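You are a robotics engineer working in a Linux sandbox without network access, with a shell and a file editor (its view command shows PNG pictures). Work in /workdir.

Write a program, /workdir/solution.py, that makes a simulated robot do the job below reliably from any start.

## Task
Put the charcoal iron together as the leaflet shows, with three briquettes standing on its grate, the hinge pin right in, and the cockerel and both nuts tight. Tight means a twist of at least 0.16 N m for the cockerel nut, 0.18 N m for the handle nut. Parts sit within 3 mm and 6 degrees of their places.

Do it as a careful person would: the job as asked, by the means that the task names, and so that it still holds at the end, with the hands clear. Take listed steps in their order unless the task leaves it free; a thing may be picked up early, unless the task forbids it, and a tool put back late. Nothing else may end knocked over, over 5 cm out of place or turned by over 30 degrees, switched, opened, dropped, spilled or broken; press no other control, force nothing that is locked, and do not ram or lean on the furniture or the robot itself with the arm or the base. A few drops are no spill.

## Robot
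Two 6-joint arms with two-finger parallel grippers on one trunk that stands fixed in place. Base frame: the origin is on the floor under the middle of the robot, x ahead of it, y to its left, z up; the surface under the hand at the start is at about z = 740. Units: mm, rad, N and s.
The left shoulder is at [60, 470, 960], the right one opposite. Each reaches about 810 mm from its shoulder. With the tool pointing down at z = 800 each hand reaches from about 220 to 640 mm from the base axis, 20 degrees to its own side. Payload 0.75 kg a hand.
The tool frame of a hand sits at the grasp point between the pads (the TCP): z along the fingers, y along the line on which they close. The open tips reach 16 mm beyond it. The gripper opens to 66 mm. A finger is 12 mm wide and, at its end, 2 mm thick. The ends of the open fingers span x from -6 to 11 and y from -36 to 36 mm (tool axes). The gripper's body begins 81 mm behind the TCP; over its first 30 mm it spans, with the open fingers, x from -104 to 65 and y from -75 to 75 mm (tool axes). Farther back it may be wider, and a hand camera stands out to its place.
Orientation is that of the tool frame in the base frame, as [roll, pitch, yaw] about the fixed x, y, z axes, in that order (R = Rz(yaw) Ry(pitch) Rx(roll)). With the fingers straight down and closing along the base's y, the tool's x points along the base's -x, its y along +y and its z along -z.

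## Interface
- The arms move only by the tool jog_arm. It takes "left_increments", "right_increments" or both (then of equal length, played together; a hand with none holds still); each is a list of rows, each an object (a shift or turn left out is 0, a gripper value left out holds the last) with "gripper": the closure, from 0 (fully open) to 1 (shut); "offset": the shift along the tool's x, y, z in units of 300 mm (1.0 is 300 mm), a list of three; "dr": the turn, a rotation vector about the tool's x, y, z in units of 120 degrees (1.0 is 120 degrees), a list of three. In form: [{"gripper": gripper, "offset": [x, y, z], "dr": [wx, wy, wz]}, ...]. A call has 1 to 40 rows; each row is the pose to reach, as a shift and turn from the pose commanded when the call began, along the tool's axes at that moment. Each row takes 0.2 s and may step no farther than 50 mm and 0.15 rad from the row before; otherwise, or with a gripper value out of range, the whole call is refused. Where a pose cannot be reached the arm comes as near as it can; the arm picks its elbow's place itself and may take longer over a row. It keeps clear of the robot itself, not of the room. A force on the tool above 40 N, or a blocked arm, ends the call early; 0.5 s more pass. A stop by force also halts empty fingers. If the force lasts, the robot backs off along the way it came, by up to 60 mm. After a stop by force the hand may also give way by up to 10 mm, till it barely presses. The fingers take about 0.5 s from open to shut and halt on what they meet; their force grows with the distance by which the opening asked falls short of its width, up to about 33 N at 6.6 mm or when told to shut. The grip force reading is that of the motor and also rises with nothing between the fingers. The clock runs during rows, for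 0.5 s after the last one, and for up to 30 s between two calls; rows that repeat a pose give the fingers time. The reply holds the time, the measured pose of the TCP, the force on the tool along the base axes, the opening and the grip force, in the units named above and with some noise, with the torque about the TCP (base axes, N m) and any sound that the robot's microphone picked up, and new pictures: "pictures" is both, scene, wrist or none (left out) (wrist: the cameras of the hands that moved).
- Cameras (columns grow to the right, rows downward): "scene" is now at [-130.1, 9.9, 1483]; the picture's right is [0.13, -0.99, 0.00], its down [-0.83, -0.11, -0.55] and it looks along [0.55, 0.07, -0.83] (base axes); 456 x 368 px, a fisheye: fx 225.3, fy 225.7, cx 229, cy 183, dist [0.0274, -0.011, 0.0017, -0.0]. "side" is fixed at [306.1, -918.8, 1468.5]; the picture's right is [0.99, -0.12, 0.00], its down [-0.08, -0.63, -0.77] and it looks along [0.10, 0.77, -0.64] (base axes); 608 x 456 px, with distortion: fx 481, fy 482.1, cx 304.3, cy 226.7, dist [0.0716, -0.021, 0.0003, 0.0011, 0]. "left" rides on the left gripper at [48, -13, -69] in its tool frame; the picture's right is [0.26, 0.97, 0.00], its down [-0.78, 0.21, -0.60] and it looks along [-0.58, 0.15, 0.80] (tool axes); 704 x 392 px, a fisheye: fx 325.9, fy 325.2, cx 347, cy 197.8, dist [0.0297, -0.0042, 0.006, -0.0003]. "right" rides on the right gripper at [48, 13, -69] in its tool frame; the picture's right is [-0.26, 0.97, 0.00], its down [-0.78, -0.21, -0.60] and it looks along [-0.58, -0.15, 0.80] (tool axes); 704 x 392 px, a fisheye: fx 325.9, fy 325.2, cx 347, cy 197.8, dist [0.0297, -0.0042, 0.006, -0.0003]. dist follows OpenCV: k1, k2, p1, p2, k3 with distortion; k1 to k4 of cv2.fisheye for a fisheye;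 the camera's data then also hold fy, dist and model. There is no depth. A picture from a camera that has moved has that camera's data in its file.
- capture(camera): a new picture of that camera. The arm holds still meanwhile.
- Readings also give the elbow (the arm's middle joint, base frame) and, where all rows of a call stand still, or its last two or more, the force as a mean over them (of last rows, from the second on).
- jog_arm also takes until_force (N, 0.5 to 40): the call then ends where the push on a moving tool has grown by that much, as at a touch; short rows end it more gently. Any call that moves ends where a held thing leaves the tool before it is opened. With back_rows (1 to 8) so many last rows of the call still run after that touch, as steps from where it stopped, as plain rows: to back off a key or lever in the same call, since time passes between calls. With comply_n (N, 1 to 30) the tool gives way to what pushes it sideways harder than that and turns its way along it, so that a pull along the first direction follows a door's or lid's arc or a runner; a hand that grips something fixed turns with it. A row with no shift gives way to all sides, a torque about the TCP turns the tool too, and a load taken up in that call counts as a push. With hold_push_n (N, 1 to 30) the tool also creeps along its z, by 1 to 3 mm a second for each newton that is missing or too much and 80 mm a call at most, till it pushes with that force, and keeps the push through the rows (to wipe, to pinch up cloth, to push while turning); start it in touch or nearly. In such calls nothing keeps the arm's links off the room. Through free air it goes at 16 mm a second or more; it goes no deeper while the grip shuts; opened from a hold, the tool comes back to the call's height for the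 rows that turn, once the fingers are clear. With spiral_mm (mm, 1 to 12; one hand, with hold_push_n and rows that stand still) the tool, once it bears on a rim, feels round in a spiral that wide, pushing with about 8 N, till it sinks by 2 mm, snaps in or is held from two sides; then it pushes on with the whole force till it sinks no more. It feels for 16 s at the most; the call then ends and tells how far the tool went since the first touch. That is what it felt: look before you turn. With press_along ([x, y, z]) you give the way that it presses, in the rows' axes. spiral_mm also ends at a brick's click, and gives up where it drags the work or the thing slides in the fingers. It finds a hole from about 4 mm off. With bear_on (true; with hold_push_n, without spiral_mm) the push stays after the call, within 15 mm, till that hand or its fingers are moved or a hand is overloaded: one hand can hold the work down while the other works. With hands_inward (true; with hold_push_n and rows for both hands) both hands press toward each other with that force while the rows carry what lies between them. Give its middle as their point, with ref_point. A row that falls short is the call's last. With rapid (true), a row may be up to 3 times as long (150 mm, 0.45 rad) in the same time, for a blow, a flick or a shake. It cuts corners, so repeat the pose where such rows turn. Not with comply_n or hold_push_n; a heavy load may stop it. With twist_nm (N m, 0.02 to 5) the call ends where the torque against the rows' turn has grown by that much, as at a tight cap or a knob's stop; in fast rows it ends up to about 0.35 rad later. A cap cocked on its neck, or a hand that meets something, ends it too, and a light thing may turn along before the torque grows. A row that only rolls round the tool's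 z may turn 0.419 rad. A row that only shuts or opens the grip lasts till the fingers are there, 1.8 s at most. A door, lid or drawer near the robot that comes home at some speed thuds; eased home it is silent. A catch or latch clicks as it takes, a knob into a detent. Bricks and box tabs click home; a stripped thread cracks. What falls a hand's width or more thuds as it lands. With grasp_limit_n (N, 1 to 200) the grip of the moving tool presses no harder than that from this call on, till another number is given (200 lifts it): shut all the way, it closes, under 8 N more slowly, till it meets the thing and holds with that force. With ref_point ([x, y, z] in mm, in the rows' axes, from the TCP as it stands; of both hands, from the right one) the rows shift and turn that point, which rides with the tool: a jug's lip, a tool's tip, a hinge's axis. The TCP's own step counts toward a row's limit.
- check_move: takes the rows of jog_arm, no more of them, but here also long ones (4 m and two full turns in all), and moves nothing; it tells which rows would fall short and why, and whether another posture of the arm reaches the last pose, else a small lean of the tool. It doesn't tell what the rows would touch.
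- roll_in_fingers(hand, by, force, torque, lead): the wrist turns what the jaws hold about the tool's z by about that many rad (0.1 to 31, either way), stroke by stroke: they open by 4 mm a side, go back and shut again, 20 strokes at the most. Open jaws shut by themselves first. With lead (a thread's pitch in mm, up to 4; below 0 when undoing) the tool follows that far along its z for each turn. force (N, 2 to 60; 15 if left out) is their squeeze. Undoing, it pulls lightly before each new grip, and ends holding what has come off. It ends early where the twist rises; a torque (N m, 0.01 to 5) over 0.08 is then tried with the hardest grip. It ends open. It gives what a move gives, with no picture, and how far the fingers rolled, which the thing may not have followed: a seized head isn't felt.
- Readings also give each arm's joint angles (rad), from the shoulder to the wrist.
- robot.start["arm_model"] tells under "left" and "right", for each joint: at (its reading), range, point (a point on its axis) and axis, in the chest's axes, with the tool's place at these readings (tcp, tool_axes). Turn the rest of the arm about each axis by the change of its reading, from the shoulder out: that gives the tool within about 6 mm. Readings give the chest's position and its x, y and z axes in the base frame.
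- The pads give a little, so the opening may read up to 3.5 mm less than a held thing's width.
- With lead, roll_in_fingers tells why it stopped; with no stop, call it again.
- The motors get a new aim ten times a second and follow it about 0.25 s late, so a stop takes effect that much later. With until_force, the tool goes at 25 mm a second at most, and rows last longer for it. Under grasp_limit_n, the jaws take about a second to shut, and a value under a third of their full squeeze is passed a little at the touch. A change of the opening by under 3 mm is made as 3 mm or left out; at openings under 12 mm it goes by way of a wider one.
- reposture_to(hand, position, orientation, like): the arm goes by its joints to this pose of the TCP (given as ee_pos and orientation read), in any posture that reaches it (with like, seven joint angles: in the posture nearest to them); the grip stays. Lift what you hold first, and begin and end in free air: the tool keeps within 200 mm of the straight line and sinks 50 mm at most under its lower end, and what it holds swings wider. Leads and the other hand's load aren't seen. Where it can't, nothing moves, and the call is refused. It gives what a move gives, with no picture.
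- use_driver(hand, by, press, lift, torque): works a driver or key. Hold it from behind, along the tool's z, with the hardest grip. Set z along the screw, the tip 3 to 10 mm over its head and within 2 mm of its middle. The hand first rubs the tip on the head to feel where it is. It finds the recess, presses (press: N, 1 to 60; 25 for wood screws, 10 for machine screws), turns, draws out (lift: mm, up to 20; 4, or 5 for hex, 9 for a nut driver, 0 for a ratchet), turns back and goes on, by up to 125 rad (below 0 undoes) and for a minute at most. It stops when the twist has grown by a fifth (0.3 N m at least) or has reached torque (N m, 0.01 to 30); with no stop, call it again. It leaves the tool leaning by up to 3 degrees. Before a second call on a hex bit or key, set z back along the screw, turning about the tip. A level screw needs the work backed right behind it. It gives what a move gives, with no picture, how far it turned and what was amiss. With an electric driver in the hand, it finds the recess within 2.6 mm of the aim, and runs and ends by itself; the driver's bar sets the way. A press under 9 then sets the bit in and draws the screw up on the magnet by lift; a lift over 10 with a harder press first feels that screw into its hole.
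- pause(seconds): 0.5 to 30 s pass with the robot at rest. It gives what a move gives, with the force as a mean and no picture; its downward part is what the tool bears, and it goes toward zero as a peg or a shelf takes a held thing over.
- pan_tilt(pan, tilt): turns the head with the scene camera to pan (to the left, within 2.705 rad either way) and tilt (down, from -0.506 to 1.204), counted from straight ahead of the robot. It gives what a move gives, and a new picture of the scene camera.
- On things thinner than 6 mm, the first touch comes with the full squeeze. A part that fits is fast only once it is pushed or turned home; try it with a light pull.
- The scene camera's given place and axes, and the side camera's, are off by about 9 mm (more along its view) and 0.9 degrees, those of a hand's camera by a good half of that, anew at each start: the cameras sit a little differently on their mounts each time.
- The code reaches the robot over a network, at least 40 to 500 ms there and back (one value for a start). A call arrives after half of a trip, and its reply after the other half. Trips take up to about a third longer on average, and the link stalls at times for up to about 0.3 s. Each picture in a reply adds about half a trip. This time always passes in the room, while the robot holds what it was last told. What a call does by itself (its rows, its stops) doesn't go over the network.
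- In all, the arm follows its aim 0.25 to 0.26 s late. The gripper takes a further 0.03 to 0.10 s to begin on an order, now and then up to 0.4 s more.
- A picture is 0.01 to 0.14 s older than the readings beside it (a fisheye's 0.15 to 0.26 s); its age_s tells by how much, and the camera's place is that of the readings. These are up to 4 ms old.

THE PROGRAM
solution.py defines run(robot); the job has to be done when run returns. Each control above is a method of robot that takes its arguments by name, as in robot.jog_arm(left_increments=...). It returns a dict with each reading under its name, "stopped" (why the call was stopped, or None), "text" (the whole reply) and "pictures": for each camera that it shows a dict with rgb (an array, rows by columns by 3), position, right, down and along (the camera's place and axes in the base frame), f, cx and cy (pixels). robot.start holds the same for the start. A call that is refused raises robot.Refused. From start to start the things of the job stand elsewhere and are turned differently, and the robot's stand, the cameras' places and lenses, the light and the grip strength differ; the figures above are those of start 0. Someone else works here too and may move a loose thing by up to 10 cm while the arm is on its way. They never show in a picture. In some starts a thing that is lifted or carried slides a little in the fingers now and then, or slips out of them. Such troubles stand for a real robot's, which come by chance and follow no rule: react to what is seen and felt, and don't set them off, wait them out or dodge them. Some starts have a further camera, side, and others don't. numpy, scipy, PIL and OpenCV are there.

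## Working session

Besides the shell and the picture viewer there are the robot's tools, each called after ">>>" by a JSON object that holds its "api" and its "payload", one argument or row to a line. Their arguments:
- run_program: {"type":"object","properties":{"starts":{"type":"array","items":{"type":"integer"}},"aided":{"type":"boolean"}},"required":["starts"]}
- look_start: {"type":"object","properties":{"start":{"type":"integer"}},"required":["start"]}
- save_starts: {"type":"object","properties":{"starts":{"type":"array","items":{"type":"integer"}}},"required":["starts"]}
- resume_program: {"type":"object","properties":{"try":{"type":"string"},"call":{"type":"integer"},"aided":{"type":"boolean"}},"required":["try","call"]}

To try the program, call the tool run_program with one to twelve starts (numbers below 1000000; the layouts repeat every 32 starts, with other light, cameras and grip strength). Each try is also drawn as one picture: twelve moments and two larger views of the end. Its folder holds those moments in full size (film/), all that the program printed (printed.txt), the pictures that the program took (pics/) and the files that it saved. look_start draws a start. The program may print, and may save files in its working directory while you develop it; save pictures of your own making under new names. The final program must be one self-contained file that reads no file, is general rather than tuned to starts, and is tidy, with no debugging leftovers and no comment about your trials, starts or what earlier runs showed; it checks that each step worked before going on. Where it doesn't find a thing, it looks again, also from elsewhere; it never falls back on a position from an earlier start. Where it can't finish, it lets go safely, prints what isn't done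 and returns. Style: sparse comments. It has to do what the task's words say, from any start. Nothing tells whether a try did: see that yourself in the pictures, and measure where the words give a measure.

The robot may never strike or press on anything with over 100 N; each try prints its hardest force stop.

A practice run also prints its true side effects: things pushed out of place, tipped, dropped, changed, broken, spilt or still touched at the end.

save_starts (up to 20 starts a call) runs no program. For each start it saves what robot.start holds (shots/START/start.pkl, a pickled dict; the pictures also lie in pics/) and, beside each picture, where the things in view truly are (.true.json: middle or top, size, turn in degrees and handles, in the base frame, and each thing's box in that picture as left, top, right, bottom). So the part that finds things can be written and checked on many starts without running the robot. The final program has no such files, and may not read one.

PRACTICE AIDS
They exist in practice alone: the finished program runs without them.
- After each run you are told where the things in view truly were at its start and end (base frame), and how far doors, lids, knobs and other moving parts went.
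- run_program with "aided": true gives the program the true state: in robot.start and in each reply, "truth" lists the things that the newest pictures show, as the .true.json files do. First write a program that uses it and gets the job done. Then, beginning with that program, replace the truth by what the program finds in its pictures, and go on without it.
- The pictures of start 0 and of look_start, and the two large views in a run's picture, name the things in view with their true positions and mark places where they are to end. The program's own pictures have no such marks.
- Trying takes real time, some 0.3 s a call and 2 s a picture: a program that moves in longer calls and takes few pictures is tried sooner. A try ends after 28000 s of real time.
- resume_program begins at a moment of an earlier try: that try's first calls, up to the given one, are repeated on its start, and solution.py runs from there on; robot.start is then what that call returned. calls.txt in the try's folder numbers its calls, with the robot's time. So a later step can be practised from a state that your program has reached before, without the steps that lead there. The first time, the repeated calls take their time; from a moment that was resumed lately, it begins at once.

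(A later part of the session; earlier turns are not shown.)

```bash
cd /workdir && cat src/g_kinds.py src/h_shop.py
```

```text
# How the parts lie and how they are held

class Grip:
    """The tool's pose T in a part's frame. Only a final grip suits the assembly; the others serve to move the part."""

    def __init__(self, T, width, final=True, cost=0.0, pads=PAD):
        self.T, self.width, self.final, self.cost, self.pads = T, width, final, cost, pads
        self.opening, self.release = min(round(width) + 10, OPEN), round(width) + 5


def pinch(point, width, pitches, depths=(10,), across=0, final=None, flips=(0, 180), axial=False, cost=0.0):
    """Grips that close along a part's y axis, turned by across, and are pitched about that line.

    The point lies so deep in the fingers, whose tips are at 16. The pitches in final suit the assembly.
    """
    pads = [shift(0 if axial else 3.4, 0, depth) for depth in depths]
    return [Grip(frame(point) @ turn(Z, across) @ turn(Y, pitch) @ DOWN @ turn(Z, flip) @ inv(P), width,
                 final is None or pitch in final, cost + 0.15 * (P[2, 3] - depths[0]), P)
            for pitch in pitches for flip in flips for P in pads]


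def spins(step, over=False):
    return [turn(X, flip) @ turn(Z, yaw) for flip in (0, 180)[:1 + over] for yaw in range(0, 360, step)]


def wall_grips():
    leans = range(-45, 46, 15)
    grips = [pinch((WALL / 2, 0, RIM - 9), WALL, leans, (7,), 90)]
    for s in BOTH:
        grips.append(pinch((-12, s * 38, 87), 7.5, leans, (7,), cost=0.2))
        for x in (31.5, 73.5, 115.5, 149):
            slope = heading(np.array([2, half_width(x + 1) - half_width(x - 1)]))
            grips.append(pinch((x, s * (half_width(x) - WALL / 2), RIM - 9), WALL, leans, (7,), s * slope))
    return grips


def sleeve_kind(name, length):
    return Kind(name, sleeve_shape(length), STEEL, [(UPRIGHT, 1), (turn(X, 90), 180)], 2, spins(15, True),
                [pinch((0, 0, length - 9), 16.2, (0, 15, 30, 45), final=(0, 15)),
                 pinch((0, 0, length - 9), 16.2, (45, 60, 90), (13,), final=())])


UPRIGHT = np.eye(4)
LEANS = (0, -15, 15, -30, 30, -42, 42)
BODY = Kind("body", body_shape(), IRON, [(UPRIGHT, 360)], grips=wall_grips())
COVER = Kind("lid", lid_shape(), IRON, [(UPRIGHT, 360)], grips=[pinch((72.5, 0, 12), 17.8, [0], [12], flips=[180])], weight=0.6)
LUMP = Grip(shift(z=RIM) @ COVER.grips[0].T, COVER.grips[0].width, pads=COVER.grips[0].pads)
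GRATE = Kind("grate", grate_shape(), IRON, [(UPRIGHT, 360)], grips=[
    pinch((77.5, 0, 46), 51.9, LEANS, (6,), 90), pinch((101.7, 0, 46), 25.2, LEANS, (6,), final=(), cost=1.5)], weight=0.35)
BRIQUETTE = Kind("briquette", briquette_shape(), IRON, [(UPRIGHT, 60), (turn(X, 90), 180)], 3, spins(60, True), [
    pinch((0, 0, 36), 32.9, (0, 15, 30, 45), (8,)), pinch((0, 0, 30), 38, (45, 90), (7,), 90, final=(), cost=1)], 15)
SHUTTER = Kind("shutter", shutter_shape(), BRASS, [(UPRIGHT, 360)], grips=[
    pinch((40, 0, 8.7), 17.6, (25, 35, 45), (12.8,)), pinch((40, 0, 8.7), 17.6, (0, -20, -40), (12.8,), final=()),
    pinch((40, 0, 9.3), 11.3, (0, -25, 25, -45, 45), (12.8,), 90, final=(), cost=0.5),
    pinch((40, 0, 9.3), 20.4, (-46, -38, 38, 46), (12.8,), 45, final=(), cost=2),
    pinch((40, 0, 9.3), 20.4, (-46, -38, 38, 46), (12.8,), -45, final=(), cost=2),
    pinch((23, 0, 1.3), 41.6, (0,), (15.2,), final=(), cost=2)])
PIN = Kind("hinge pin", pin_shape(), BRASS, [(turn(Y, 90), 360)], 1, spins(15), [
    pinch((0, 0, 4.5), 16, [90], (10.5, 12), flips=[180]), pinch((0, 0, 7), 16, (105, 120), (10.5, 12), flips=[180]),
    pinch((0, 0, 7.5), 16, (60, 90, 120), (10.5, 12), final=())])
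COCKEREL = Kind("cockerel", cockerel_shape(), BRASS, [(UPRIGHT, 360), (turn(X, 100), 360), (turn(X, -100), 360)], grips=[
    pinch((0, 0, 33), 7, (0,), (12,), axial=True), pinch((0, 0, 30), 7, (-25, 25), final=()),
    pinch((1.3, 0, 33), 35.5, (-130, -100, -75, -60, -52, 52, 60, 75, 100, 130), (12, 14), 90, final=()),
    pinch((0, 0, 4), 25, (-125, -100, -75, 75, 100, 125), (11,), 90, final=(), cost=2)])
SHORT_SLEEVE, LONG_SLEEVE = sleeve_kind("short sleeve", SHORT), sleeve_kind("long sleeve", LONG)
SHIELD = Kind("shield", shield_shape(), BRASS, [(shift(z=18), 180), (UPRIGHT, 180)], 1, spins(180, True), [
    pinch((0, 0, 1), 54, (0, 15, 30, 40), (11,)), pinch((0, 0, 1), 54, (0,), (15.3,), cost=0.6),
    *(pinch((x, 0, 1), 54, (0, -15, 15, -28, 28, -40, 40), (12,), cost=-x / 12) for x in (-12, -24))])
HANDLE = Kind("handle", handle_shape(), RED, [(UPRIGHT, 180)], 1, spins(180, True), [
    pinch((0, 0, 11.5), 23.2, (0, 15, 30, 42), (8, 10), final=(0, 15, 30)),
    pinch((-58, 0, 11.5), 23, (0, 25, -25, -40, -50), (8,), final=(), cost=1)])
NUT = Kind("nut", nut_shape(), BRASS, [(UPRIGHT, 1)], 2, spins(15), [
    pinch((0, 0, 10), 25.9, (0,), (8.5,), flips=(0,), axial=True), pinch((0, 0, 10), 25.9, (15, 30, 42), final=())])
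BOARD = Kind("board", board_shape(), WOOD, [(UPRIGHT, 360)])
STAND = Kind("stand", stand_shape(), WOOD, [(UPRIGHT, 180)])
LEAFLET = Kind("leaflet", leaflet_shape(), BARE, [])
FAMILIES = [[BODY, COVER, GRATE], [BOARD], [SHIELD], [BRIQUETTE], [HANDLE], [PIN, COCKEREL, SHUTTER, NUT],
            [SHORT_SLEEVE, LONG_SLEEVE]]
FIXED = (BOARD, STAND, LEAFLET)
DEBUG = False


class Step:
    """A step of the leaflet.

    The part begins to mate at entry mm from its seat along way_out, with its point tip, and is let go at drop mm.
    Each row of swerve is such a distance, a shift along the iron and a tilt about the tip. After each stride the hand
    checks that the part has followed.
    """

    def __init__(self, kind, seat, entry, way_out=Z, drop=0.0, tip=(0, 0, 0), swerve=((0, 0, 0),), stride=10):
        self.kind, self.seat, self.entry, self.way_out, self.drop, self.tip = kind, seat, entry, way_out, drop, frame(tip)
        self.swerve, self.stride = np.transpose(swerve), stride
        self.way = np.array([self.pose(out) for out in np.linspace(drop, entry + 25, int(entry / 20) + 3)])

    @property
    def number(self):
        return STEPS.index(self)

    def pose(self, out):
        ahead, tilt = (np.interp(out, self.swerve[0], row) for row in self.swerve[1:])
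        return frame(out * self.way_out + ahead * X) @ self.seat @ self.tip @ turn(Y, tilt) @ inv(self.tip)


def on_studs(kind, height, xs=STUDS, drop=0.0):
    return [Step(kind, shift(x, 0, RIM + height), STUD_TOP - height, drop=drop, stride=18 if len(xs) == 1 else 30) for x in xs]


STEPS = [Step(SHUTTER, shift(-0.4, 0, 16.5) @ turn(Y, -90), 30,
              swerve=[(5, 0, 0), (15, 1, 0), (25, 2.2, -3), (33, 2.2, -3), (42, -3, -3), (55, -9, -3)]),
         Step(GRATE, shift(5, 0, FLOOR), RIM - FLOOR - 5.9, tip=(80, 0, 6)),
         *(Step(BRIQUETTE, shift(5 + x, 0, FLOOR + 9.5) @ turn(Z, 30), 48, stride=20) for x in BAYS[::-1]),
         Step(COVER, shift(0.4, 0, RIM), 20.5, tip=(72, 0, 0), stride=3,
              swerve=[(1, 0, 0), (7, -1, -2.5), (12, -1.2, -2.5), (15.5, 2.5, -2.5)]),
         Step(PIN, shift(HINGE_X, -LUG - 16, HINGE_Z) @ turn(X, -90), 88, -Y, tip=(0, 0, 100)),
         Step(COCKEREL, shift(FRONT_STUD, 0, RIM + LID), FRONT_TOP - RIM - LID),
         *on_studs(SHORT_SLEEVE, LID, drop=6), *on_studs(SHIELD, LID + SHORT, [np.mean(STUDS)], 10),
         *on_studs(LONG_SLEEVE, LID + SHORT + 2), *on_studs(HANDLE, LID + SHORT + 2 + LONG, [np.mean(STUDS)]),
         *on_studs(NUT, LID + SHORT + 2 + LONG + 23)]
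COVER_STEP, SHIELD_STEP = map([step.kind for step in STEPS].index, (COVER, SHIELD))
ELBOW_ROOM = np.array([(-50, -170, 0), (30, -170, 0), (240, -50, 0), (240, 50, 0), (120, 80, 0), (-50, 70, 0)])
WIDE_BERTH = np.c_[mirrored([-130, 130, 330], [160, 170, 110]), np.zeros(6)]
STROKES = {COCKEREL: (180, 28), NUT: (296, 0)}  # degrees a stroke, and how far the hand lifts to turn back
WIND = 148  # the wrist's roll at the end of a stroke
TWIST = 0.24  # N m


# Moving the hands among the things, and looking at them

MARGIN = 3  # kept free round the gripper's body, where that can be done


def separation(a, A, pitch, b, B):
    """The gap between shape a at each of the poses A and shape b at B."""
    T = inv(B) @ A
    gap = b.distance(carry(T, a.centre[None])) - a.radius
    near = gap < 25
    if near.any():
        gap[near] = np.minimum(b.distance(carry(T[near], a.skin(pitch))), a.distance(carry(inv(T[near]), b.corners)))
    return gap


class Shop(World):
    def __init__(self, robot):
        super().__init__(robot)
        self.parked, self.last_view, self.lost, self.margin = set(), None, [], MARGIN

    def gaps(self, arm, tools, opening, load=None, skip=(), leeway=0):
        """The room that a hand and its load have at each pose, by obstacle; None is the table and the walls."""
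        parts = [(finger_shape(round(opening)), tools, 5, 0), (palm_shape(arm.side), tools, 14, self.margin)]
        if load:
            parts.append((load.shape, tools @ load.local, 7, 0))
        obstacles = {t: (t.shape, t.pose) for t in self.things if t is not load and t not in skip}
        obstacles.update({shape: (shape, T) for shape, T in [(PLATFORM, np.eye(4)), *self.screens]})
        gaps = {key: np.min([separation(a, A, pitch, *obstacle) - margin for a, A, pitch, margin in parts], 0)
                for key, obstacle in obstacles.items()}
        corners = np.concatenate([carry(A, a.corners) for a, A, *_ in parts], 1)
        gaps[None] = (np.minimum(corners - self.bounds[0], self.bounds[1] - corners) + leeway * Y).min((1, 2))
        return gaps

    def room(self, *hand, **options):
        return np.min(list(self.gaps(*hand, **options).values()), 0)

    def route(self, arm, end, opening):
        """The joints along a free way up, across and down."""
        def room(path):
            return self.room(arm, forward(arm.side, path), opening, arm.held, leeway=20).min()

        start, step = arm.goal, 32 if arm.held else 42
        ends = forward(arm.side, [start, end])
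        first, last = np.minimum([room([start]), room([end])], 4) - 1
        best = -12, None
        for detour in ([], [PARKED]):
            for level in (0, 820, 860, 900, 950, 1000, 1060):
                lifts = np.maximum(level - ends[:, 2, 3], 0)
                raised = drawn_in(arm.side, shift(z=lifts) @ ends, arm.weight)
                raised = arm.solve(np.where(lifts[:, None, None] > 0, raised, ends))[0]
                a, b = (np.clip(q, arm.low + arm.offsets, HIGH + arm.offsets) if abs(q - p).max() < 1.5 else p
                        for q, p in zip(raised, (start, end)))
                corners = [a, *detour, b]
                up, down = arm.between(start, a, step, True), arm.between(b, end, step, True)
                across = np.concatenate([[a], *(arm.between(*leg, step) for leg in zip(corners, corners[1:]))])
                spare = min(room(up) - first, room(down) - last, room(across) - 15)
                best = max(best, (spare, [*up, *across[1:], *down]), key=lambda option: option[0])
                if spare >= 0:
                    return best[1]
            if best[0] > -5:
                break
        if best[1] is None:
            raise Trouble("no free way for the hand")
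        return best[1]

    def go(self, arm, T, opening=None, **options):
        arm.regain_step()
        arm.unlearn()
        arm.play(self.route(arm, arm.solve(T)[0], arm.gap if arm.held else max(arm.opening, opening or 0)), opening, **options)
        self.require_free(arm)

    def other(self, arm):
        return self.arms[arm.side < 0]

    def require_free(self, arm):
        if arm.halted:
            raise Trouble(f"the {arm.name} arm was halted: {arm.reply['stopped'] or 'out of reach'}")

    def park(self, arm):
        if arm not in self.parked:
            self.go(arm, forward(arm.side, PARKED))
            self.parked.add(arm)

    def come_in(self):
        """Brings in the hands that start far out. An upper arm that leans back first turns away from the wall's shelf."""
        for arm in self.arms[::-1]:
            arm.regain_step()
            leaning = arm.read[1] < min(arm.low[1] - 0.1, 0)
            corners = [arm.goal, *([np.r_[1.05, q[1:]] for q in (arm.goal, PARKED)] if leaning else [PARKED])]
            if leaning or arm.side > 0 or arm.pose[1, 3] > 440:
                arm.play(np.concatenate([arm.between(*leg, 38) for leg in zip(corners, corners[1:])]))
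        self.parked.add(self.arms[1])

    def travel(self, arm, T, opening=None):
        """Takes a hand to a pose for a look, with the other one out of the way."""
        self.park(self.other(arm))
        self.parked.discard(arm)
        self.go(arm, T, opening, rest=3, pictures="wrist")

    def snap(self, arm):
        if arm.name not in arm.reply["pictures"]:
            arm.play([arm.goal], rest=2, pictures="wrist")
        moved = abs(arm.read - arm.read_at_picture).sum()
        self.P[arm.slot, arm.slot] += np.eye(6) * (0.08 * DEG) ** 2 * (moved + 0.03)
        self.last_view = self.open_view(arm)
        arm.read_at_picture, arm.reply = arm.read, dict(arm.reply, pictures={})
        return self.last_view

    def look(self, arm, *wanted, only=False):
        """Updates all that shows in a new picture, and tells whether the wanted things are seen in it."""
        view = self.snap(arm)
        eye = self.camera(view)[:3, 3]
        for thing in sorted(self.things, key=lambda t: norm(t.centre - eye) / t.shape.radius):
            if not only and thing.kind is not LEAFLET and thing not in wanted and thing is not arm.held:
                fit = self.match(view, thing)
                plain = fit.share > 0.7 and fit.count > 70 and thing.parent is None
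                thing.misses = 0 if fit.good else thing.misses + plain
        seen = [self.spot(view, thing) for thing in wanted if thing is not arm.held]
        if arm.held:
            seen.append(self.spot(view, arm.held) or arm.held not in wanted)
        for thing in [t for t in self.things if t.misses > 1 and t.kind not in FIXED]:
            self.lose(thing)
        TRACE(self, 'look', view, wanted, seen)
        return all(seen)

    def spot(self, view, thing):
        """Fits a thing that matters now, also if it has shifted somewhat."""
        held = isinstance(thing.parent, Arm)
        self.unsettle(thing, 0.2, 0.4 if held else 0.2)
        before = self.remember()
        near = self.match(view, thing)
        if near.good and near.score > 0.6 and near.doubt < 8:
            return True
        after = self.remember()
        self.restore(before)
        self.unsettle(thing, 5 if held else 7, 11)
        far = self.match(view, thing)
        if far.good and far.score > max(0 if held else 0.42, near.score * (near.doubt < 20) + 0.08):
            return True
        self.restore(after)
        return near.good and near.score > 0.38

    def lose(self, thing):
        TRACE(self, 'lost', thing)
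        if isinstance(thing.parent, Arm):
            thing.parent.held = None
        self.lost.append(thing.centre)
        self.things.remove(thing)
        thing.parent, thing.local = None, shift(z=-1e4)

    def visible(self, view, T, thing):
        """How many pixels of a thing's outline a picture like this one would show from the tool pose T."""
        arm = view.arm
        back = inv(T @ arm.mount)
        others = [(t.shape, T @ t.local if t is arm.held else t.pose) for t in self.things if t is not thing] + self.screens
        others = [(s, back @ U) for s, U in others if overlap(s, back @ U, thing.shape, back @ thing.pose)]
        return 8 * view.edges_of(thing.shape, back @ thing.pose, others, 8).rim.sum()

    def outlooks(self, arm, point, distance, earlier=(), slant=0):
        """Free tool poses, best first, from which the camera sees a point at a slant, unlike the earlier pictures."""
        yaw, lean, toward, farther = mesh(np.arange(-180, 180, 20), [10, 24, 38], np.arange(0, 360, 45), [1, 1.3, 1.7])
        R = attitude(yaw, lean, toward)
        camera = R @ arm.mount
        sight = camera[:, :3, :3] @ unit(np.array([0, -0.08, 1]))
        T = frame(point - (distance * farther)[:, None] * sight - camera[:, :3, 3], R[:, :3, :3])
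        q, slack = arm.solve(T)
        cost = 4 * (1 - np.cos((angle(sight, -Z) - slant) * DEG)) + 1.5 * farther
        cost += 0.25 * norm(q - arm.joints, axis=1) + 0.01 / np.maximum(slack, 0.01)
        for view in earlier:
            cost += 0.6 * np.exp(-norm(q - view.read, axis=1) ** 2 / 0.5) * (view.arm is arm)
            cost += np.exp(-norm((T @ arm.mount - self.camera(view))[:, :3, 3], axis=1) / 60)
        order = [i for i in np.argsort(cost) if slack[i] > 0.1]
        for i in range(0, len(order), 40):
            batch = T[order[i:i + 40]]
            yield from batch[self.room(arm, batch, OPEN, arm.held) > 20]

    def glance(self, point, distance, views, arm=None):
        arm = arm or self.arms[int(point[1] < 0)]
        T = next(self.outlooks(arm, np.r_[point[:2], TABLE], distance, views), None)
        if T is not None:
            self.travel(arm, T, None if arm.held else OPEN)
            views.append(self.snap(arm))

    def examine(self, thing):
        """Takes a close look at a thing and what is around it."""
        arm = self.arms[int(thing.centre[1] < 0)]
        self.travel(arm, next(self.outlooks(arm, thing.centre, 180), arm.pose), OPEN)
        if not self.look(arm, thing):
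            self.lose(thing)

    def missing(self):
        return [kind for family in FAMILIES for kind in family if len(self.all(kind)) < kind.count]

    def survey(self, distance, aside=0):
        """Pictures of the whole table."""
        views = []
        for arm in self.arms:
            for x, y in ((340, 470), (600, 480), (620, 260), (360, 250), (340, 30), (540, -10), (470, 140)):
                self.glance(np.array([x + aside, -arm.side * (y + aside)]), distance, views, arm)
        return views

    def identify(self, views, patience=1):
        for family in FAMILIES:
            self.discover(family, views, patience)
        for shield in self.all(SHIELD):
            if shield.parent is None and shield.centre[2] > TABLE + 13 and not self.all(STAND):
                self.add(STAND, shift(*shield.centre[:2], TABLE) @ turn(Z, heading(shield.pose[:, 0])), (2, 2, 0.3), (0.2, 0.2, 2))
        TRACE(self, 'identify', views)

    def first_survey(self):
        self.come_in()
        views = self.survey(340)
        for family in FAMILIES[:2]:
            self.discover(family, views)
        self.map_room(views)
        self.identify(views)
        self.identify(views, 2)
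        if self.missing():
            self.identify(views + self.survey(250, 40), 2)

    def recover_lost(self):
        """Looks for the things that were not where they had been, first around there."""
        for point in self.lost:
            views = [self.last_view]
            for distance, dx, dy in ((280, 0, 0), (330, 0, 0), (250, 70, 70), (250, -70, -70), (250, 70, -70), (250, -70, 70)):
                if self.missing():
                    self.glance(point[:2] + [dx, dy], distance, views)
                    for thing in self.things:
                        if thing.kind is not LEAFLET:
                            self.match(views[-1], thing)
                    self.identify(views[-3:])
        self.lost = []

    def need(self, kind):
        """A loose thing of this kind."""
        for attempt in range(3):
            self.recover_lost()
            loose = [t for t in self.all(kind) if not isinstance(t.parent, Thing)]
            if loose:
                return min(loose, key=lambda t: (t.parent is None, norm(t.centre - [350, 0, TABLE])))
            if attempt < 2:
                self.identify(self.survey(300 - 70 * attempt, 60 * attempt - 30), 3)
        raise Trouble(f"the {kind.name} was not found")
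```

```bash
cd /workdir && cat src/f_world.py; cat devtail.py | head -150
```

```text
# What is known of the things on the table

CELL = 3.0
GRID = np.stack(np.meshgrid(np.arange(201, 840, CELL), np.arange(-780, 780, CELL), TABLE), -1)[:, :, 0]


def cell_of(P):
    return (P[..., :2] - GRID[0, 0, :2]) / CELL


class Kind:
    """A sort of part: how it looks, how it can lie, which turns leave it the same, and how it can be held."""

    def __init__(self, name, shape, tone, rests, count=1, same=(), grips=(), squeeze=40, weight=0.0):
        self.name, self.shape, self.tone, self.count = name, shape, tone, count
        self.squeeze, self.weight = squeeze, weight
        self.middle = frame(shape.centre)
        self.same = np.array([self.middle @ S @ inv(self.middle) for S in same] or [np.eye(4)])
        self.grips = [g for group in grips for g in group]
        self.rests = []
        coloured = shape.edges[shape.tone == tone, :2].reshape(-1, 3)
        for R, period in rests:
            T = frame(R=R[:3, :3]) @ frame(-(coloured.min(0) + coloured.max(0)) / 2)
            self.rests.append((shift(z=R[2, 3] - carry(T, shape.corners)[:, 2].min()) @ T, period))


class Thing:
    """A part at a pose in the frame of its parent, which is an arm, another thing or, as None, the robot."""

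    def __init__(self, kind, local, slot):
        self.kind, self.shape, self.local, self.slot = kind, kind.shape, local, slot
        self.parent, self.grip, self.misses, self.fumbles = None, None, 0, 0

    @property
    def pose(self):
        return self.local if self.parent is None else self.parent.pose @ self.local

    @property
    def centre(self):
        return carry(self.pose, self.shape.centre)

    @property
    def root(self):
        return self.parent.root if isinstance(self.parent, Thing) else self

    def doubt(self, mm, degrees):
        """A covariance in the thing's frame, given about its centre in the robot's axes or, if held, about the pads."""
        A = adjoint(inv(self.local) @ PAD if isinstance(self.parent, Arm) else inv(self.pose) @ frame(self.centre))
        return A @ spread(mm, degrees) @ A.T


class World:
    def __init__(self, robot):
        self.arms = Arm(robot, "left", 0), Arm(robot, "right", 12)
        self.things, self.screens, self.tints = [], [], {}
        self.inland = np.full(GRID.shape[:2], 255, np.uint8)
        self.bounds = np.array([(0, -570, TABLE + 150), (690, 570, 2000)])
        self.P = np.zeros((24 + 6 * 24,) * 2)
        for arm in self.arms:
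            self.P[arm.slot, arm.slot] = np.diag((np.array([1, 1, 1, 3, 3, 3]) * DEG) ** 2)
            self.P[arm.mount_slot, arm.mount_slot] = spread((3, 3, 5.5), 0.3)

    def all(self, kind):
        return [t for t in self.things if t.kind is kind]

    def add(self, kind, pose, mm, degrees):
        taken = {t.slot.start for t in self.things}
        first = next(i for i in range(24, len(self.P), 6) if i not in taken)
        thing = Thing(kind, pose, slice(first, first + 6))
        self.things.append(thing)
        self.put(thing, None, pose, mm, degrees)
        return thing

    def put(self, thing, parent, local, mm, degrees):
        thing.parent, thing.local = parent, local
        self.P[thing.slot] = self.P[:, thing.slot] = 0
        self.loosen(thing, mm, degrees)

    def loosen(self, thing, mm, degrees):
        self.P[thing.slot, thing.slot] += thing.doubt(mm, degrees)

    def unsettle(self, thing, mm, degrees):
        """Allows for a thing having slid between the pads, or on the table."""
        if isinstance(thing.parent, Arm):
            self.loosen(thing, mm * np.array([1, 0.05, 1]), degrees * np.array([0.1, 1, 0.1 * (thing.kind is not COVER)]))
        else:
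            self.loosen(thing.root, mm * np.array([1, 1, 0.1]), degrees * np.array([0.05, 0.05, 1]))

    def jacobian(self, item, read=None):
        J = np.zeros((6, len(self.P)))
        if isinstance(item, Arm):
            J[:, item.slot] = item.jacobian((item.read if read is None else read) + item.offsets)
        elif item is not None:
            J = adjoint(inv(item.local)) @ self.jacobian(item.parent)
            J[:, item.slot] += np.eye(6)
        return J

    def correct(self, J, error, noise):
        gain = np.linalg.solve(J @ self.P @ J.T + noise, J @ self.P).T
        x = gain @ error
        self.P = self.P - gain @ (J @ self.P)
        self.P = (self.P + self.P.T) / 2
        for arm in self.arms:
            arm.offsets, arm.mount = arm.offsets + x[arm.slot], arm.mount @ twist(x[arm.mount_slot])
        for thing in self.things:
            thing.local = thing.local @ twist(x[thing.slot])

    def remember(self):
        return self.P.copy(), [(a, a.offsets, a.mount) for a in self.arms], [(t, t.local) for t in self.things]

    def restore(self, memory):
        self.P, self.things = memory[0].copy(), [t for t, _ in memory[2]]
        for arm, offsets, mount in memory[1]:
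            arm.offsets, arm.mount = offsets, mount
        for thing, local in memory[2]:
            thing.local = local

    # Seeing

    def camera(self, view):
        return forward(view.arm.side, view.read + view.arm.offsets) @ view.arm.mount

    def open_view(self, arm):
        """Prepares the newest picture of a hand, in which its own fingers tell where the camera sits."""
        view = View(arm.reply["pictures"][arm.name], self.tints.get(arm.name))
        self.tints[arm.name] = view.tint
        view.arm, view.read, view.seen = arm, arm.read, {}
        view.fingers = finger_shape(round(max(arm.gap, 0), 1))
        if arm.held is None and arm.gap > 60:
            J = np.zeros((6, len(self.P)))
            J[:, arm.mount_slot] = -adjoint(arm.mount)
            fit = view.seek(view.fingers, inv(arm.mount), J @ self.P @ J.T + spread(0.3, 0.05), pitch=8)
            if fit.score > 0.4 and fit.doubt < 25:
                self.correct(J, fit.error, fit.noise + spread(0.2, 0.3))
        view.whole = copy.copy(view)
        view.free = view.free * ~view.covered([(view.fingers, inv(arm.mount))], 0.9)
        return view

    def match(self, view, thing, mm=0.8, degrees=0.8, use=True):
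        """Fits a thing in a picture, and learns from the fit if it is a good one."""
        back = inv(self.camera(view))
        T = back @ thing.pose
        others = [(t.shape, t.pose) for t in self.things if t is not thing] + self.screens
        others = [(s, back @ U) for s, U in others if overlap(s, back @ U, thing.shape, T)]
        lens = view
        if thing.parent is view.arm:
            lens, others = view.whole, others + [(view.fingers, inv(view.arm.mount))]
        J = adjoint(inv(view.arm.mount)) @ self.jacobian(view.arm, view.read)
        J[:, view.arm.mount_slot] += np.eye(6)
        J = self.jacobian(thing) - adjoint(inv(T)) @ J
        S = J @ self.P @ J.T
        fit = lens.seek(thing.shape, T, S + thing.doubt(mm, degrees), others)
        loose = np.sqrt(np.trace(S[:3, :3])) > 12
        enough = fit.share > 0.15 + 0.3 * loose or (fit.count > 200 and not loose)
        fit.good = fit.score > 0.33 + 0.1 * loose and enough and fit.count > 25 and fit.doubt < 20
        if fit.good and use:
            def surprise():
                return fit.error @ np.linalg.solve(J @ self.P @ J.T + noise, fit.error)

            sight = thing.shape.centre - inv(T)[:3, 3]
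            noise = fit.noise + thing.doubt(0.15 + 0.0005 * norm(sight), 0.1 + 6 / thing.shape.radius)
            noise[:3, :3] += np.outer(sight, sight) * (0.001 + 0.14 / thing.shape.radius) ** 2
            noise += (thing.parent is view.arm) * thing.doubt((0.2, 0.4, 0.2), (0.6, 0.2, 0.6))
            noise *= max(0.6 / fit.score, 1) ** 2
            if surprise() > 25 and (thing.root is thing or thing.kind is COVER):
                self.unsettle(thing, 2 * mm, 2 * degrees)
            self.correct(J, fit.error, noise * max(surprise() / 15, 1) ** 2)
            view.seen[thing] = fit
        return fit

    def ground(self, kind, xy):
        """The height of what a thing at xy lies on, and whether it surely lies flat there."""
        for board in self.all(BOARD) if kind.shape.radius < 80 else ():
            beyond = (abs(carry(inv(board.pose), np.r_[xy, TABLE])[:2]) - [80, 125]).max()
            if beyond < kind.shape.radius:
                return TABLE + 8 * (beyond < 0), False
        return TABLE, kind not in (PIN, SHIELD, COCKEREL)

    def mask_known(self, views):
        for view in views:
            back = inv(self.camera(view))
            known = [(t.shape, back @ t.pose) for t in self.things if t.kind is not BOARD]
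            view.unexplained = view.free * ~view.covered(known + [(PLATFORM, back)], 3)

    def plan_of(self, views, tone, height):
        """A map of the table: how well the pictures agree on a colour that no known thing explains."""
        like, weight = np.zeros(GRID.shape[:2]), np.full(GRID.shape[:2], 0.02)
        for view in views:
            Q = carry(inv(self.camera(view)), GRID + height * Z)
            uv = view.project(Q)
            w = view.shows(uv) * pick(view.unexplained, uv) * (300 / norm(Q, axis=2)) ** 3
            like += w * pick(view.like[tone], uv)
            weight += w
        return np.uint8(255 * like / weight)

    def map_room(self, views):
        """Finds the table's top and the leaflet that stands on it."""
        self.mask_known(views)
        bare, middle, options = self.plan_of(views, BARE, 0), shift(450), []
        for yaw in np.arange(-8, 8.1, 0.5):
            T = middle @ turn(Z, yaw) @ inv(middle)
            turned = np.pad(pick(bare, cell_of(carry(T, GRID))), ((1, 1), (0, 0)))
            along, across = np.gradient(turned[130:390, :60].mean(0)), np.gradient(turned[:, 40:170].mean(1))[1:-1]
            across *= abs(GRID[:, 0, 1]) > 480
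            edges = GRID[0, along.argmax(), 0], GRID[across[:260].argmax(), 0, 1], GRID[260 + across[260:].argmin(), 0, 1]
            options.append((2 * along.max() + np.ptp(across), edges, T))
        _, (front, right, left), T = max(options, key=lambda option: option[0])
        x, y, _ = carry(inv(T), GRID).transpose(2, 0, 1)
        self.inland = np.uint8(np.clip(np.min([x - front, y - right, left - y], 0), 0, 255))
        self.bounds = np.array([(0, right - 20, TABLE), (900, left + 20, 2000)])
        if left > shoulder(-1)[1] + 160:
            self.arms[0].low = LOW
        paper = self.plan_of(views, STEEL, 2)
        x, y, yaw = mesh(np.arange(500, 820, 5), np.arange(-350, 351, 10), np.arange(-40, 41, 2))
        feet = shift(x, y, TABLE) @ turn(Z, yaw)
        along = np.outer(np.linspace(-195, 195, 14), Y)
        ends = np.outer([-222, 222] * 2, Y) + np.outer([10, 10, 25, 25], X)
        front, behind, beside = (pick(paper, cell_of(carry(feet, P))).mean(1) for P in (along - 6 * X, along + 6 * X, ends))
        score = behind - front - 0.2 * beside
        if score.max() > 0.25:
            self.add(LEAFLET, feet[score.argmax()], 0, 0)

    def clues(self, views, tone, size):
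        """Places on the table, likeliest first, where something of this colour is not yet accounted for."""
        height = 25 if tone == IRON else 13
        like = np.float32(self.plan_of(views, tone, height)) / 255
        like = np.where(self.inland > 9, like, cv2.blur(like * (self.inland > 9), (5, 5)))
        like = cv2.GaussianBlur(like, (0, 0), size / 4 / CELL) - cv2.GaussianBlur(like, (0, 0), size / CELL)
        if tone == STEEL:
            like += np.max([self.plan_of(views, BORE, z + board) for z in (SHORT, LONG) for board in (0, 8)], 0) / 255 \
                * (self.inland > 3)
        peaks = np.argwhere((like >= cv2.dilate(like, np.ones((int(size / CELL) | 1,) * 2))) & (like > 0.12))
        return [GRID[i] + height * Z for i in sorted(map(tuple, peaks), key=lambda i: -like[i])]

    def guesses(self, kinds, point, views):
        """Poses of these kinds near a point that suit the picture with the best look at it, best first."""
        def clearness(view):
            Q = carry(inv(self.camera(view)), point + np.c_[circle(0.7 * size, 12), np.zeros(12)])
            return view.shows(view.project(Q)).mean() ** 2 / norm(Q[0]) ** 2

        size = max(kind.shape.radius for kind in kinds)
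        found = []
        for view in sorted(views, key=clearness, reverse=True)[:2]:
            camera = self.camera(view)
            back = inv(camera)
            unsure = np.sqrt(np.trace(self.P[view.arm.slot, view.arm.slot]))
            for kind in kinds:
                radius = kind.shape.radius
                reach = view.f[0] * ((0.5 * radius + 6) / norm(point - camera[:3, 3]) + min(unsure, 0.06))
                best = []
                for rest, period in kind.rests:
                    for yaw in np.arange(0, period, 10 if radius > 50 else 15):
                        T = shift(*point[:2], self.ground(kind, point[:2])[0]) @ turn(Z, yaw) @ rest
                        best += [(*hit, T) for hit in view.scan(kind.shape, back @ T, reach, keep=1)]
                for score, U, T in sorted(best, key=lambda b: -b[0])[:3]:
                    centre = carry(T, kind.shape.centre)
                    ray = camera[:3, :3] @ carry(U, kind.shape.centre)
                    moved = camera[:3, 3] + ray * (centre[2] - camera[2, 3]) / ray[2] - centre
                    found.append((score, kind, frame(moved) @ T, view))
        return sorted([f for f in found if f[0] > 0.3], key=lambda f: -f[0])

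    def try_guess(self, kind, pose, first, views):
        """Adds a thing on trial and rates how well all the pictures bear it out."""
        flat = self.ground(kind, carry(pose, kind.shape.centre)[:2])[1]
        thing = self.add(kind, pose, (1, 1, 0.3 if flat else 3), (0.2, 0.2, 7) if flat else (6, 6, 8))
        camera = self.jacobian(first.arm, first.read)
        self.loosen(thing, (4 + np.sqrt(np.trace((camera @ self.P @ camera.T)[:3, :3]))) * np.array([1, 1, 0]), 0)
        fits = [self.match(first, thing)]
        thing.rating = 0.0
        if fits[0].good:
            rest = sorted(views, key=lambda v: (v.arm is not first.arm, norm(self.camera(v)[:3, 3] - thing.centre)))
            fits += [self.match(v, thing) for v in rest if v is not first]
            weights = np.array([f.count * f.share for f in fits])
            thing.rating = weights @ [f.score for f in fits] / (weights.sum() + 0.35 * kind.shape.radius)
        return thing

    def discover(self, kinds, views, patience=1):
        """Looks in the pictures for those of these kinds that are still missing."""
        def missing():
            return [kind for kind in kinds if len(self.all(kind)) < kind.count]

        def taken(point):
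            return any(t.shape.depth(carry(inv(t.pose), [point - 12 * Z]))[0] < 6 for t in self.things if t.kind.tone == tone)

        if not missing():
            return
        self.mask_known(views)
        tone, size = kinds[0].tone, min(np.ptp(kind.shape.corners, axis=0)[:2].min() for kind in missing())
        likely = []
        for point in self.clues(views, tone, size)[:patience * (4 + 3 * len(kinds))]:
            if not missing() or taken(point):
                continue
            before, trials = self.remember(), []
            for _, kind, pose, view in self.guesses(missing(), point, views)[:6]:
                trials.append((self.try_guess(kind, pose, view, views).rating, kind, pose, view, point))
                self.restore(before)
            best = max(trials, key=lambda trial: trial[0], default=[0])
            if DEBUG and trials: print('   ', point, best[1].name, round(best[0], 2))
            if best[0] > 0.6:
                self.try_guess(*best[1:4], views)
            elif best[0] > 0.42:
                likely.append(best)
        for _, kind, pose, view, point in sorted(likely, key=lambda trial: -trial[0]):
            before = self.remember()
            if kind in missing() and not taken(point) and self.try_guess(kind, pose, view, views).rating < 0.4:
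                self.restore(before)


def overlap(a, A, b, B):
    """Whether shape a at A can hide some of shape b at B from the origin."""
    p, q = carry(A, a.centre), carry(B, b.centre)
    wide = np.arcsin(min(a.radius / norm(p), 1)) + np.arcsin(min(b.radius / norm(q), 1))
    return norm(p) - a.radius < norm(q) + b.radius and (angle(p, q) * DEG < wide or norm(p) < a.radius)


# ---- dev only
import pickle,os,time,glob,json,traceback
cv2.setNumThreads(1)
np.set_printoptions(linewidth=200,suppress=True,precision=1)
class Recorder:
    def __init__(s,robot,n=0):
        s.robot=robot;s.start=robot.start;s.Refused=robot.Refused;s.n=n;s.log=[];s.keep('start',{},robot.start)
    def keep(s,name,kw,r):
        s.last=r;r=dict(r);r['pictures']={k:{a:b for a,b in p.items() if a!='rgb'} for k,p in r.get('pictures',{}).items()}
        s.log.append(dict(n=s.n,name=name,kw=kw,reply=r))
    def __getattr__(s,name):
        def f(**kw):
            s.n+=1;r=getattr(s.robot,name)(**kw);s.keep(name,kw,r);return r
        return f
    def save(s): pickle.dump(s.log,open('log.pkl','wb'))
KINDS=[k for f in FAMILIES for k in f]+[STAND,LEAFLET]
GRIPID={id(g):(k.name,i) for k in KINDS for i,g in enumerate(k.grips)}
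class Pk(pickle.Pickler):
    def persistent_id(s,o):
        if isinstance(o,Kind): return 'K',o.name
        if isinstance(o,Step): return 'T',STEPS.index(o)
        if isinstance(o,type) and issubclass(o,Exception): return 'N',''
        if isinstance(o,Shape): return next(('S',k.name) for k in KINDS if k.shape is o)
        if isinstance(o,(View,Recorder)): return 'N',''
        if isinstance(o,Grip) and id(o) in GRIPID: return 'G',GRIPID[id(o)]
        if isinstance(o,type) and o.__name__ in('Job','Arm','Thing','Grip','Fitting'): return 'C',o.__name__
class Unpk(pickle.Unpickler):
    def persistent_load(s,p):
        K={k.name:k for k in KINDS}
        return STEPS[p[1]] if p[0]=='T' else K[p[1]] if p[0]=='K' else K[p[1]].shape if p[0]=='S' else K[p[1][0]].grips[min(p[1][1],len(K[p[1][0]].grips)-1)] if p[0]=='G' else globals()[p[1]] if p[0]=='C' else None
def draw(w,v,z=1.,g=.7):
    im=cv2.resize((255*(v.rgb/255.)**g).astype(np.uint8)[...,::-1],None,fx=z,fy=z,interpolation=cv2.INTER_CUBIC);b=inv(w.camera(v))
    for t in w.things:
        if t.kind in FIXED or norm(carry(b,t.centre))>330: continue
        T=b@t.pose;e=(v.whole if t.parent is v.arm else v).edges_of(t.shape,T,[(o.shape,b@o.pose) for o in w.things if o is not t],pitch=5);uv=v.project(carry(T,e.P))
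        for (x,y),r in zip((uv+.5)*z-.5,e.rim): cv2.circle(im,(int(x*16),int(y*16)),10,((0,0,255) if r else (0,255,0)) if t in v.seen else (255,0,0),-1,16,4)
    return im[::-1,::-1].copy()
def fmt(a):
    if isinstance(a,Arm): return f"{a.name[0]} gap{a.gap:.1f} F{a.force.round()}"
    if isinstance(a,Thing): return a.kind.name+str(a.centre.round())
    if isinstance(a,Grip): return f"w{a.width}"
    if isinstance(a,(float,np.floating)): return f"{a:.1f}"
    return str(a)
def say(*a):
    print(f"{R.n} {R.last['time']:.0f}s",*[fmt(x) for x in a],file=LOG,flush=True)
def ckname(r): return f"{r['time']:.0f}_{r['left_ee_pos'][0]:.0f}_{r['right_ee_pos'][0]:.0f}"
class Stop(Exception): pass
def TRACE(w,what,*a):
    if what=='step':
        for arm in w.arms: arm.reply=dict(arm.reply,pictures={})
        w.call=R.n;w.sig=np.r_[R.last['time'],R.last['left_ee_pos'],R.last['right_ee_pos']]
        os.makedirs('ck',exist_ok=True);Pk(open(f'ck/{R.n}.pkl','wb')).dump(w);np.save(f'ck/{R.n}.npy',w.sig)
        say('== CK',len(w.fitted),f'cpu{time.process_time():.0f}')
        if len(w.fitted)>=STOP_AT: raise Stop
        if STOP_HELD and len(w.fitted)>=STOP_AT-1 and any(a.held and a.held.grip.final for a in w.arms): raise Stop
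    elif what=='look':
        v,wanted,seen=a;os.makedirs('dbg',exist_ok=True)
        cv2.imwrite(f'dbg/{R.n:04d}.jpg',draw(w,v,1.5),[cv2.IMWRITE_JPEG_QUALITY,88])
        ts=list(wanted)+[t for t in [v.arm.held] if t and t not in wanted]
        say('look',v.arm.name[0],*[f"{t.kind.name}:{v.seen[t].score:.2f}/{v.seen[t].share:.2f}{v.seen[t].error[:3]}{v.seen[t].error[3:]/DEG}" if t in v.seen else t.kind.name+':-' for t in ts])
    elif what=='watch':
        f=a[0];d=inv(f.base.pose@f.place(f.step.entry+6.5)@inv(f.same)@f.step.tip)@f.thing.pose@inv(f.same)@f.step.tip;d=untwist(d);say('watch',d[:3],d[3:]/DEG)
    elif what=='identify': say('identify missing',[k.name for k in w.missing()])
    elif what=='plan': say('plan',a[0],' '.join(f"{l.arm.name[0]}{angle((l.pose@l.grip.T)[:3,2],-Z):.0f}@{carry(l.pose,a[0].shape.centre)[:2].round()}" for l in a[1]) if a[1] else 'NONE')
    elif what=='drags':
        at=lambda T:f"{carry(T,FOOTING)[:2].round()}{heading(T[:,0]):.0f}"
        say('drags',at(a[0].pose),*[f"{d.arm.name[0]}{d.grip.T[:2,3].round()}n{len(d.path)}->{at(d.path[-1])}c{int(d.crowd).bit_count()}" for d in a[1]])
    elif what=='dragged':
        at=lambda T:f"{carry(T,FOOTING)[:2].round()}{heading(T[:,0]):.0f}"
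        say('dragged',at(a[0].pose),'hand',at(a[2]),'plan',at(a[1].path[-1]))
    elif what=='drag': say(what,a[0],a[0].miss(),untwist(inv(forward(a[0].side,a[0].goal))@a[0].pose)[3:]/DEG,a[0].reply['stopped'])
    elif what=='seated': say(what,a[0],a[1][:3],a[1][3:]/DEG,f'score{a[2].score:.2f} n{a[2].count:.0f} share{a[2].share:.2f}')
    else: say(what,*a)
_print=print
def print(*a,**k):
    if 'file' in k: return _print(*a,**k)
    _print(f"{R.n} {R.last['time']:.0f}s",*a);say('!!',*a)
def run(robot):
    global R,LOG
    LOG=open('trace.txt','w');R=Recorder(robot);job=None
    if robot.start['time']>5:
        r=robot.start;sig=np.r_[r['time'],r['left_ee_pos'],r['right_ee_pos']]
        fs=sorted(glob.glob('/workdir/runs/*/ck/*.npy'),key=os.path.getmtime)[::-1]
        f=min(fs,key=lambda f:norm((np.load(f)-sig)*([.02]+[1]*6)).round(1));_print('resume',f[14:],norm(np.load(f)-sig).round(1))
        job=Unpk(open(f[:-3]+'pkl','rb')).load();R.n=job.call;job.setbacks=Trouble,robot.Refused;job.screens=[];[t.__dict__.setdefault('fumbles',0) for t in job.things]
        for a in job.arms: a.robot=R;a.take(dict(r,pictures={}));a.drag=DRAG.copy() if '016_' in f else a.drag;a.sag=a.sag*('016_' not in f)
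    try:
        job=job or Job(R);done=job.work();job.retire();_print('FINISHED' if done else 'GAVE UP')
    except Stop: pass
    except Exception: say(traceback.format_exc());_print(traceback.format_exc()[-400:])
    finally: R.save();_print('fitted',len(job.fitted),'calls',R.n,'t',R.last['time'],'cpu',round(time.process_time()))
```

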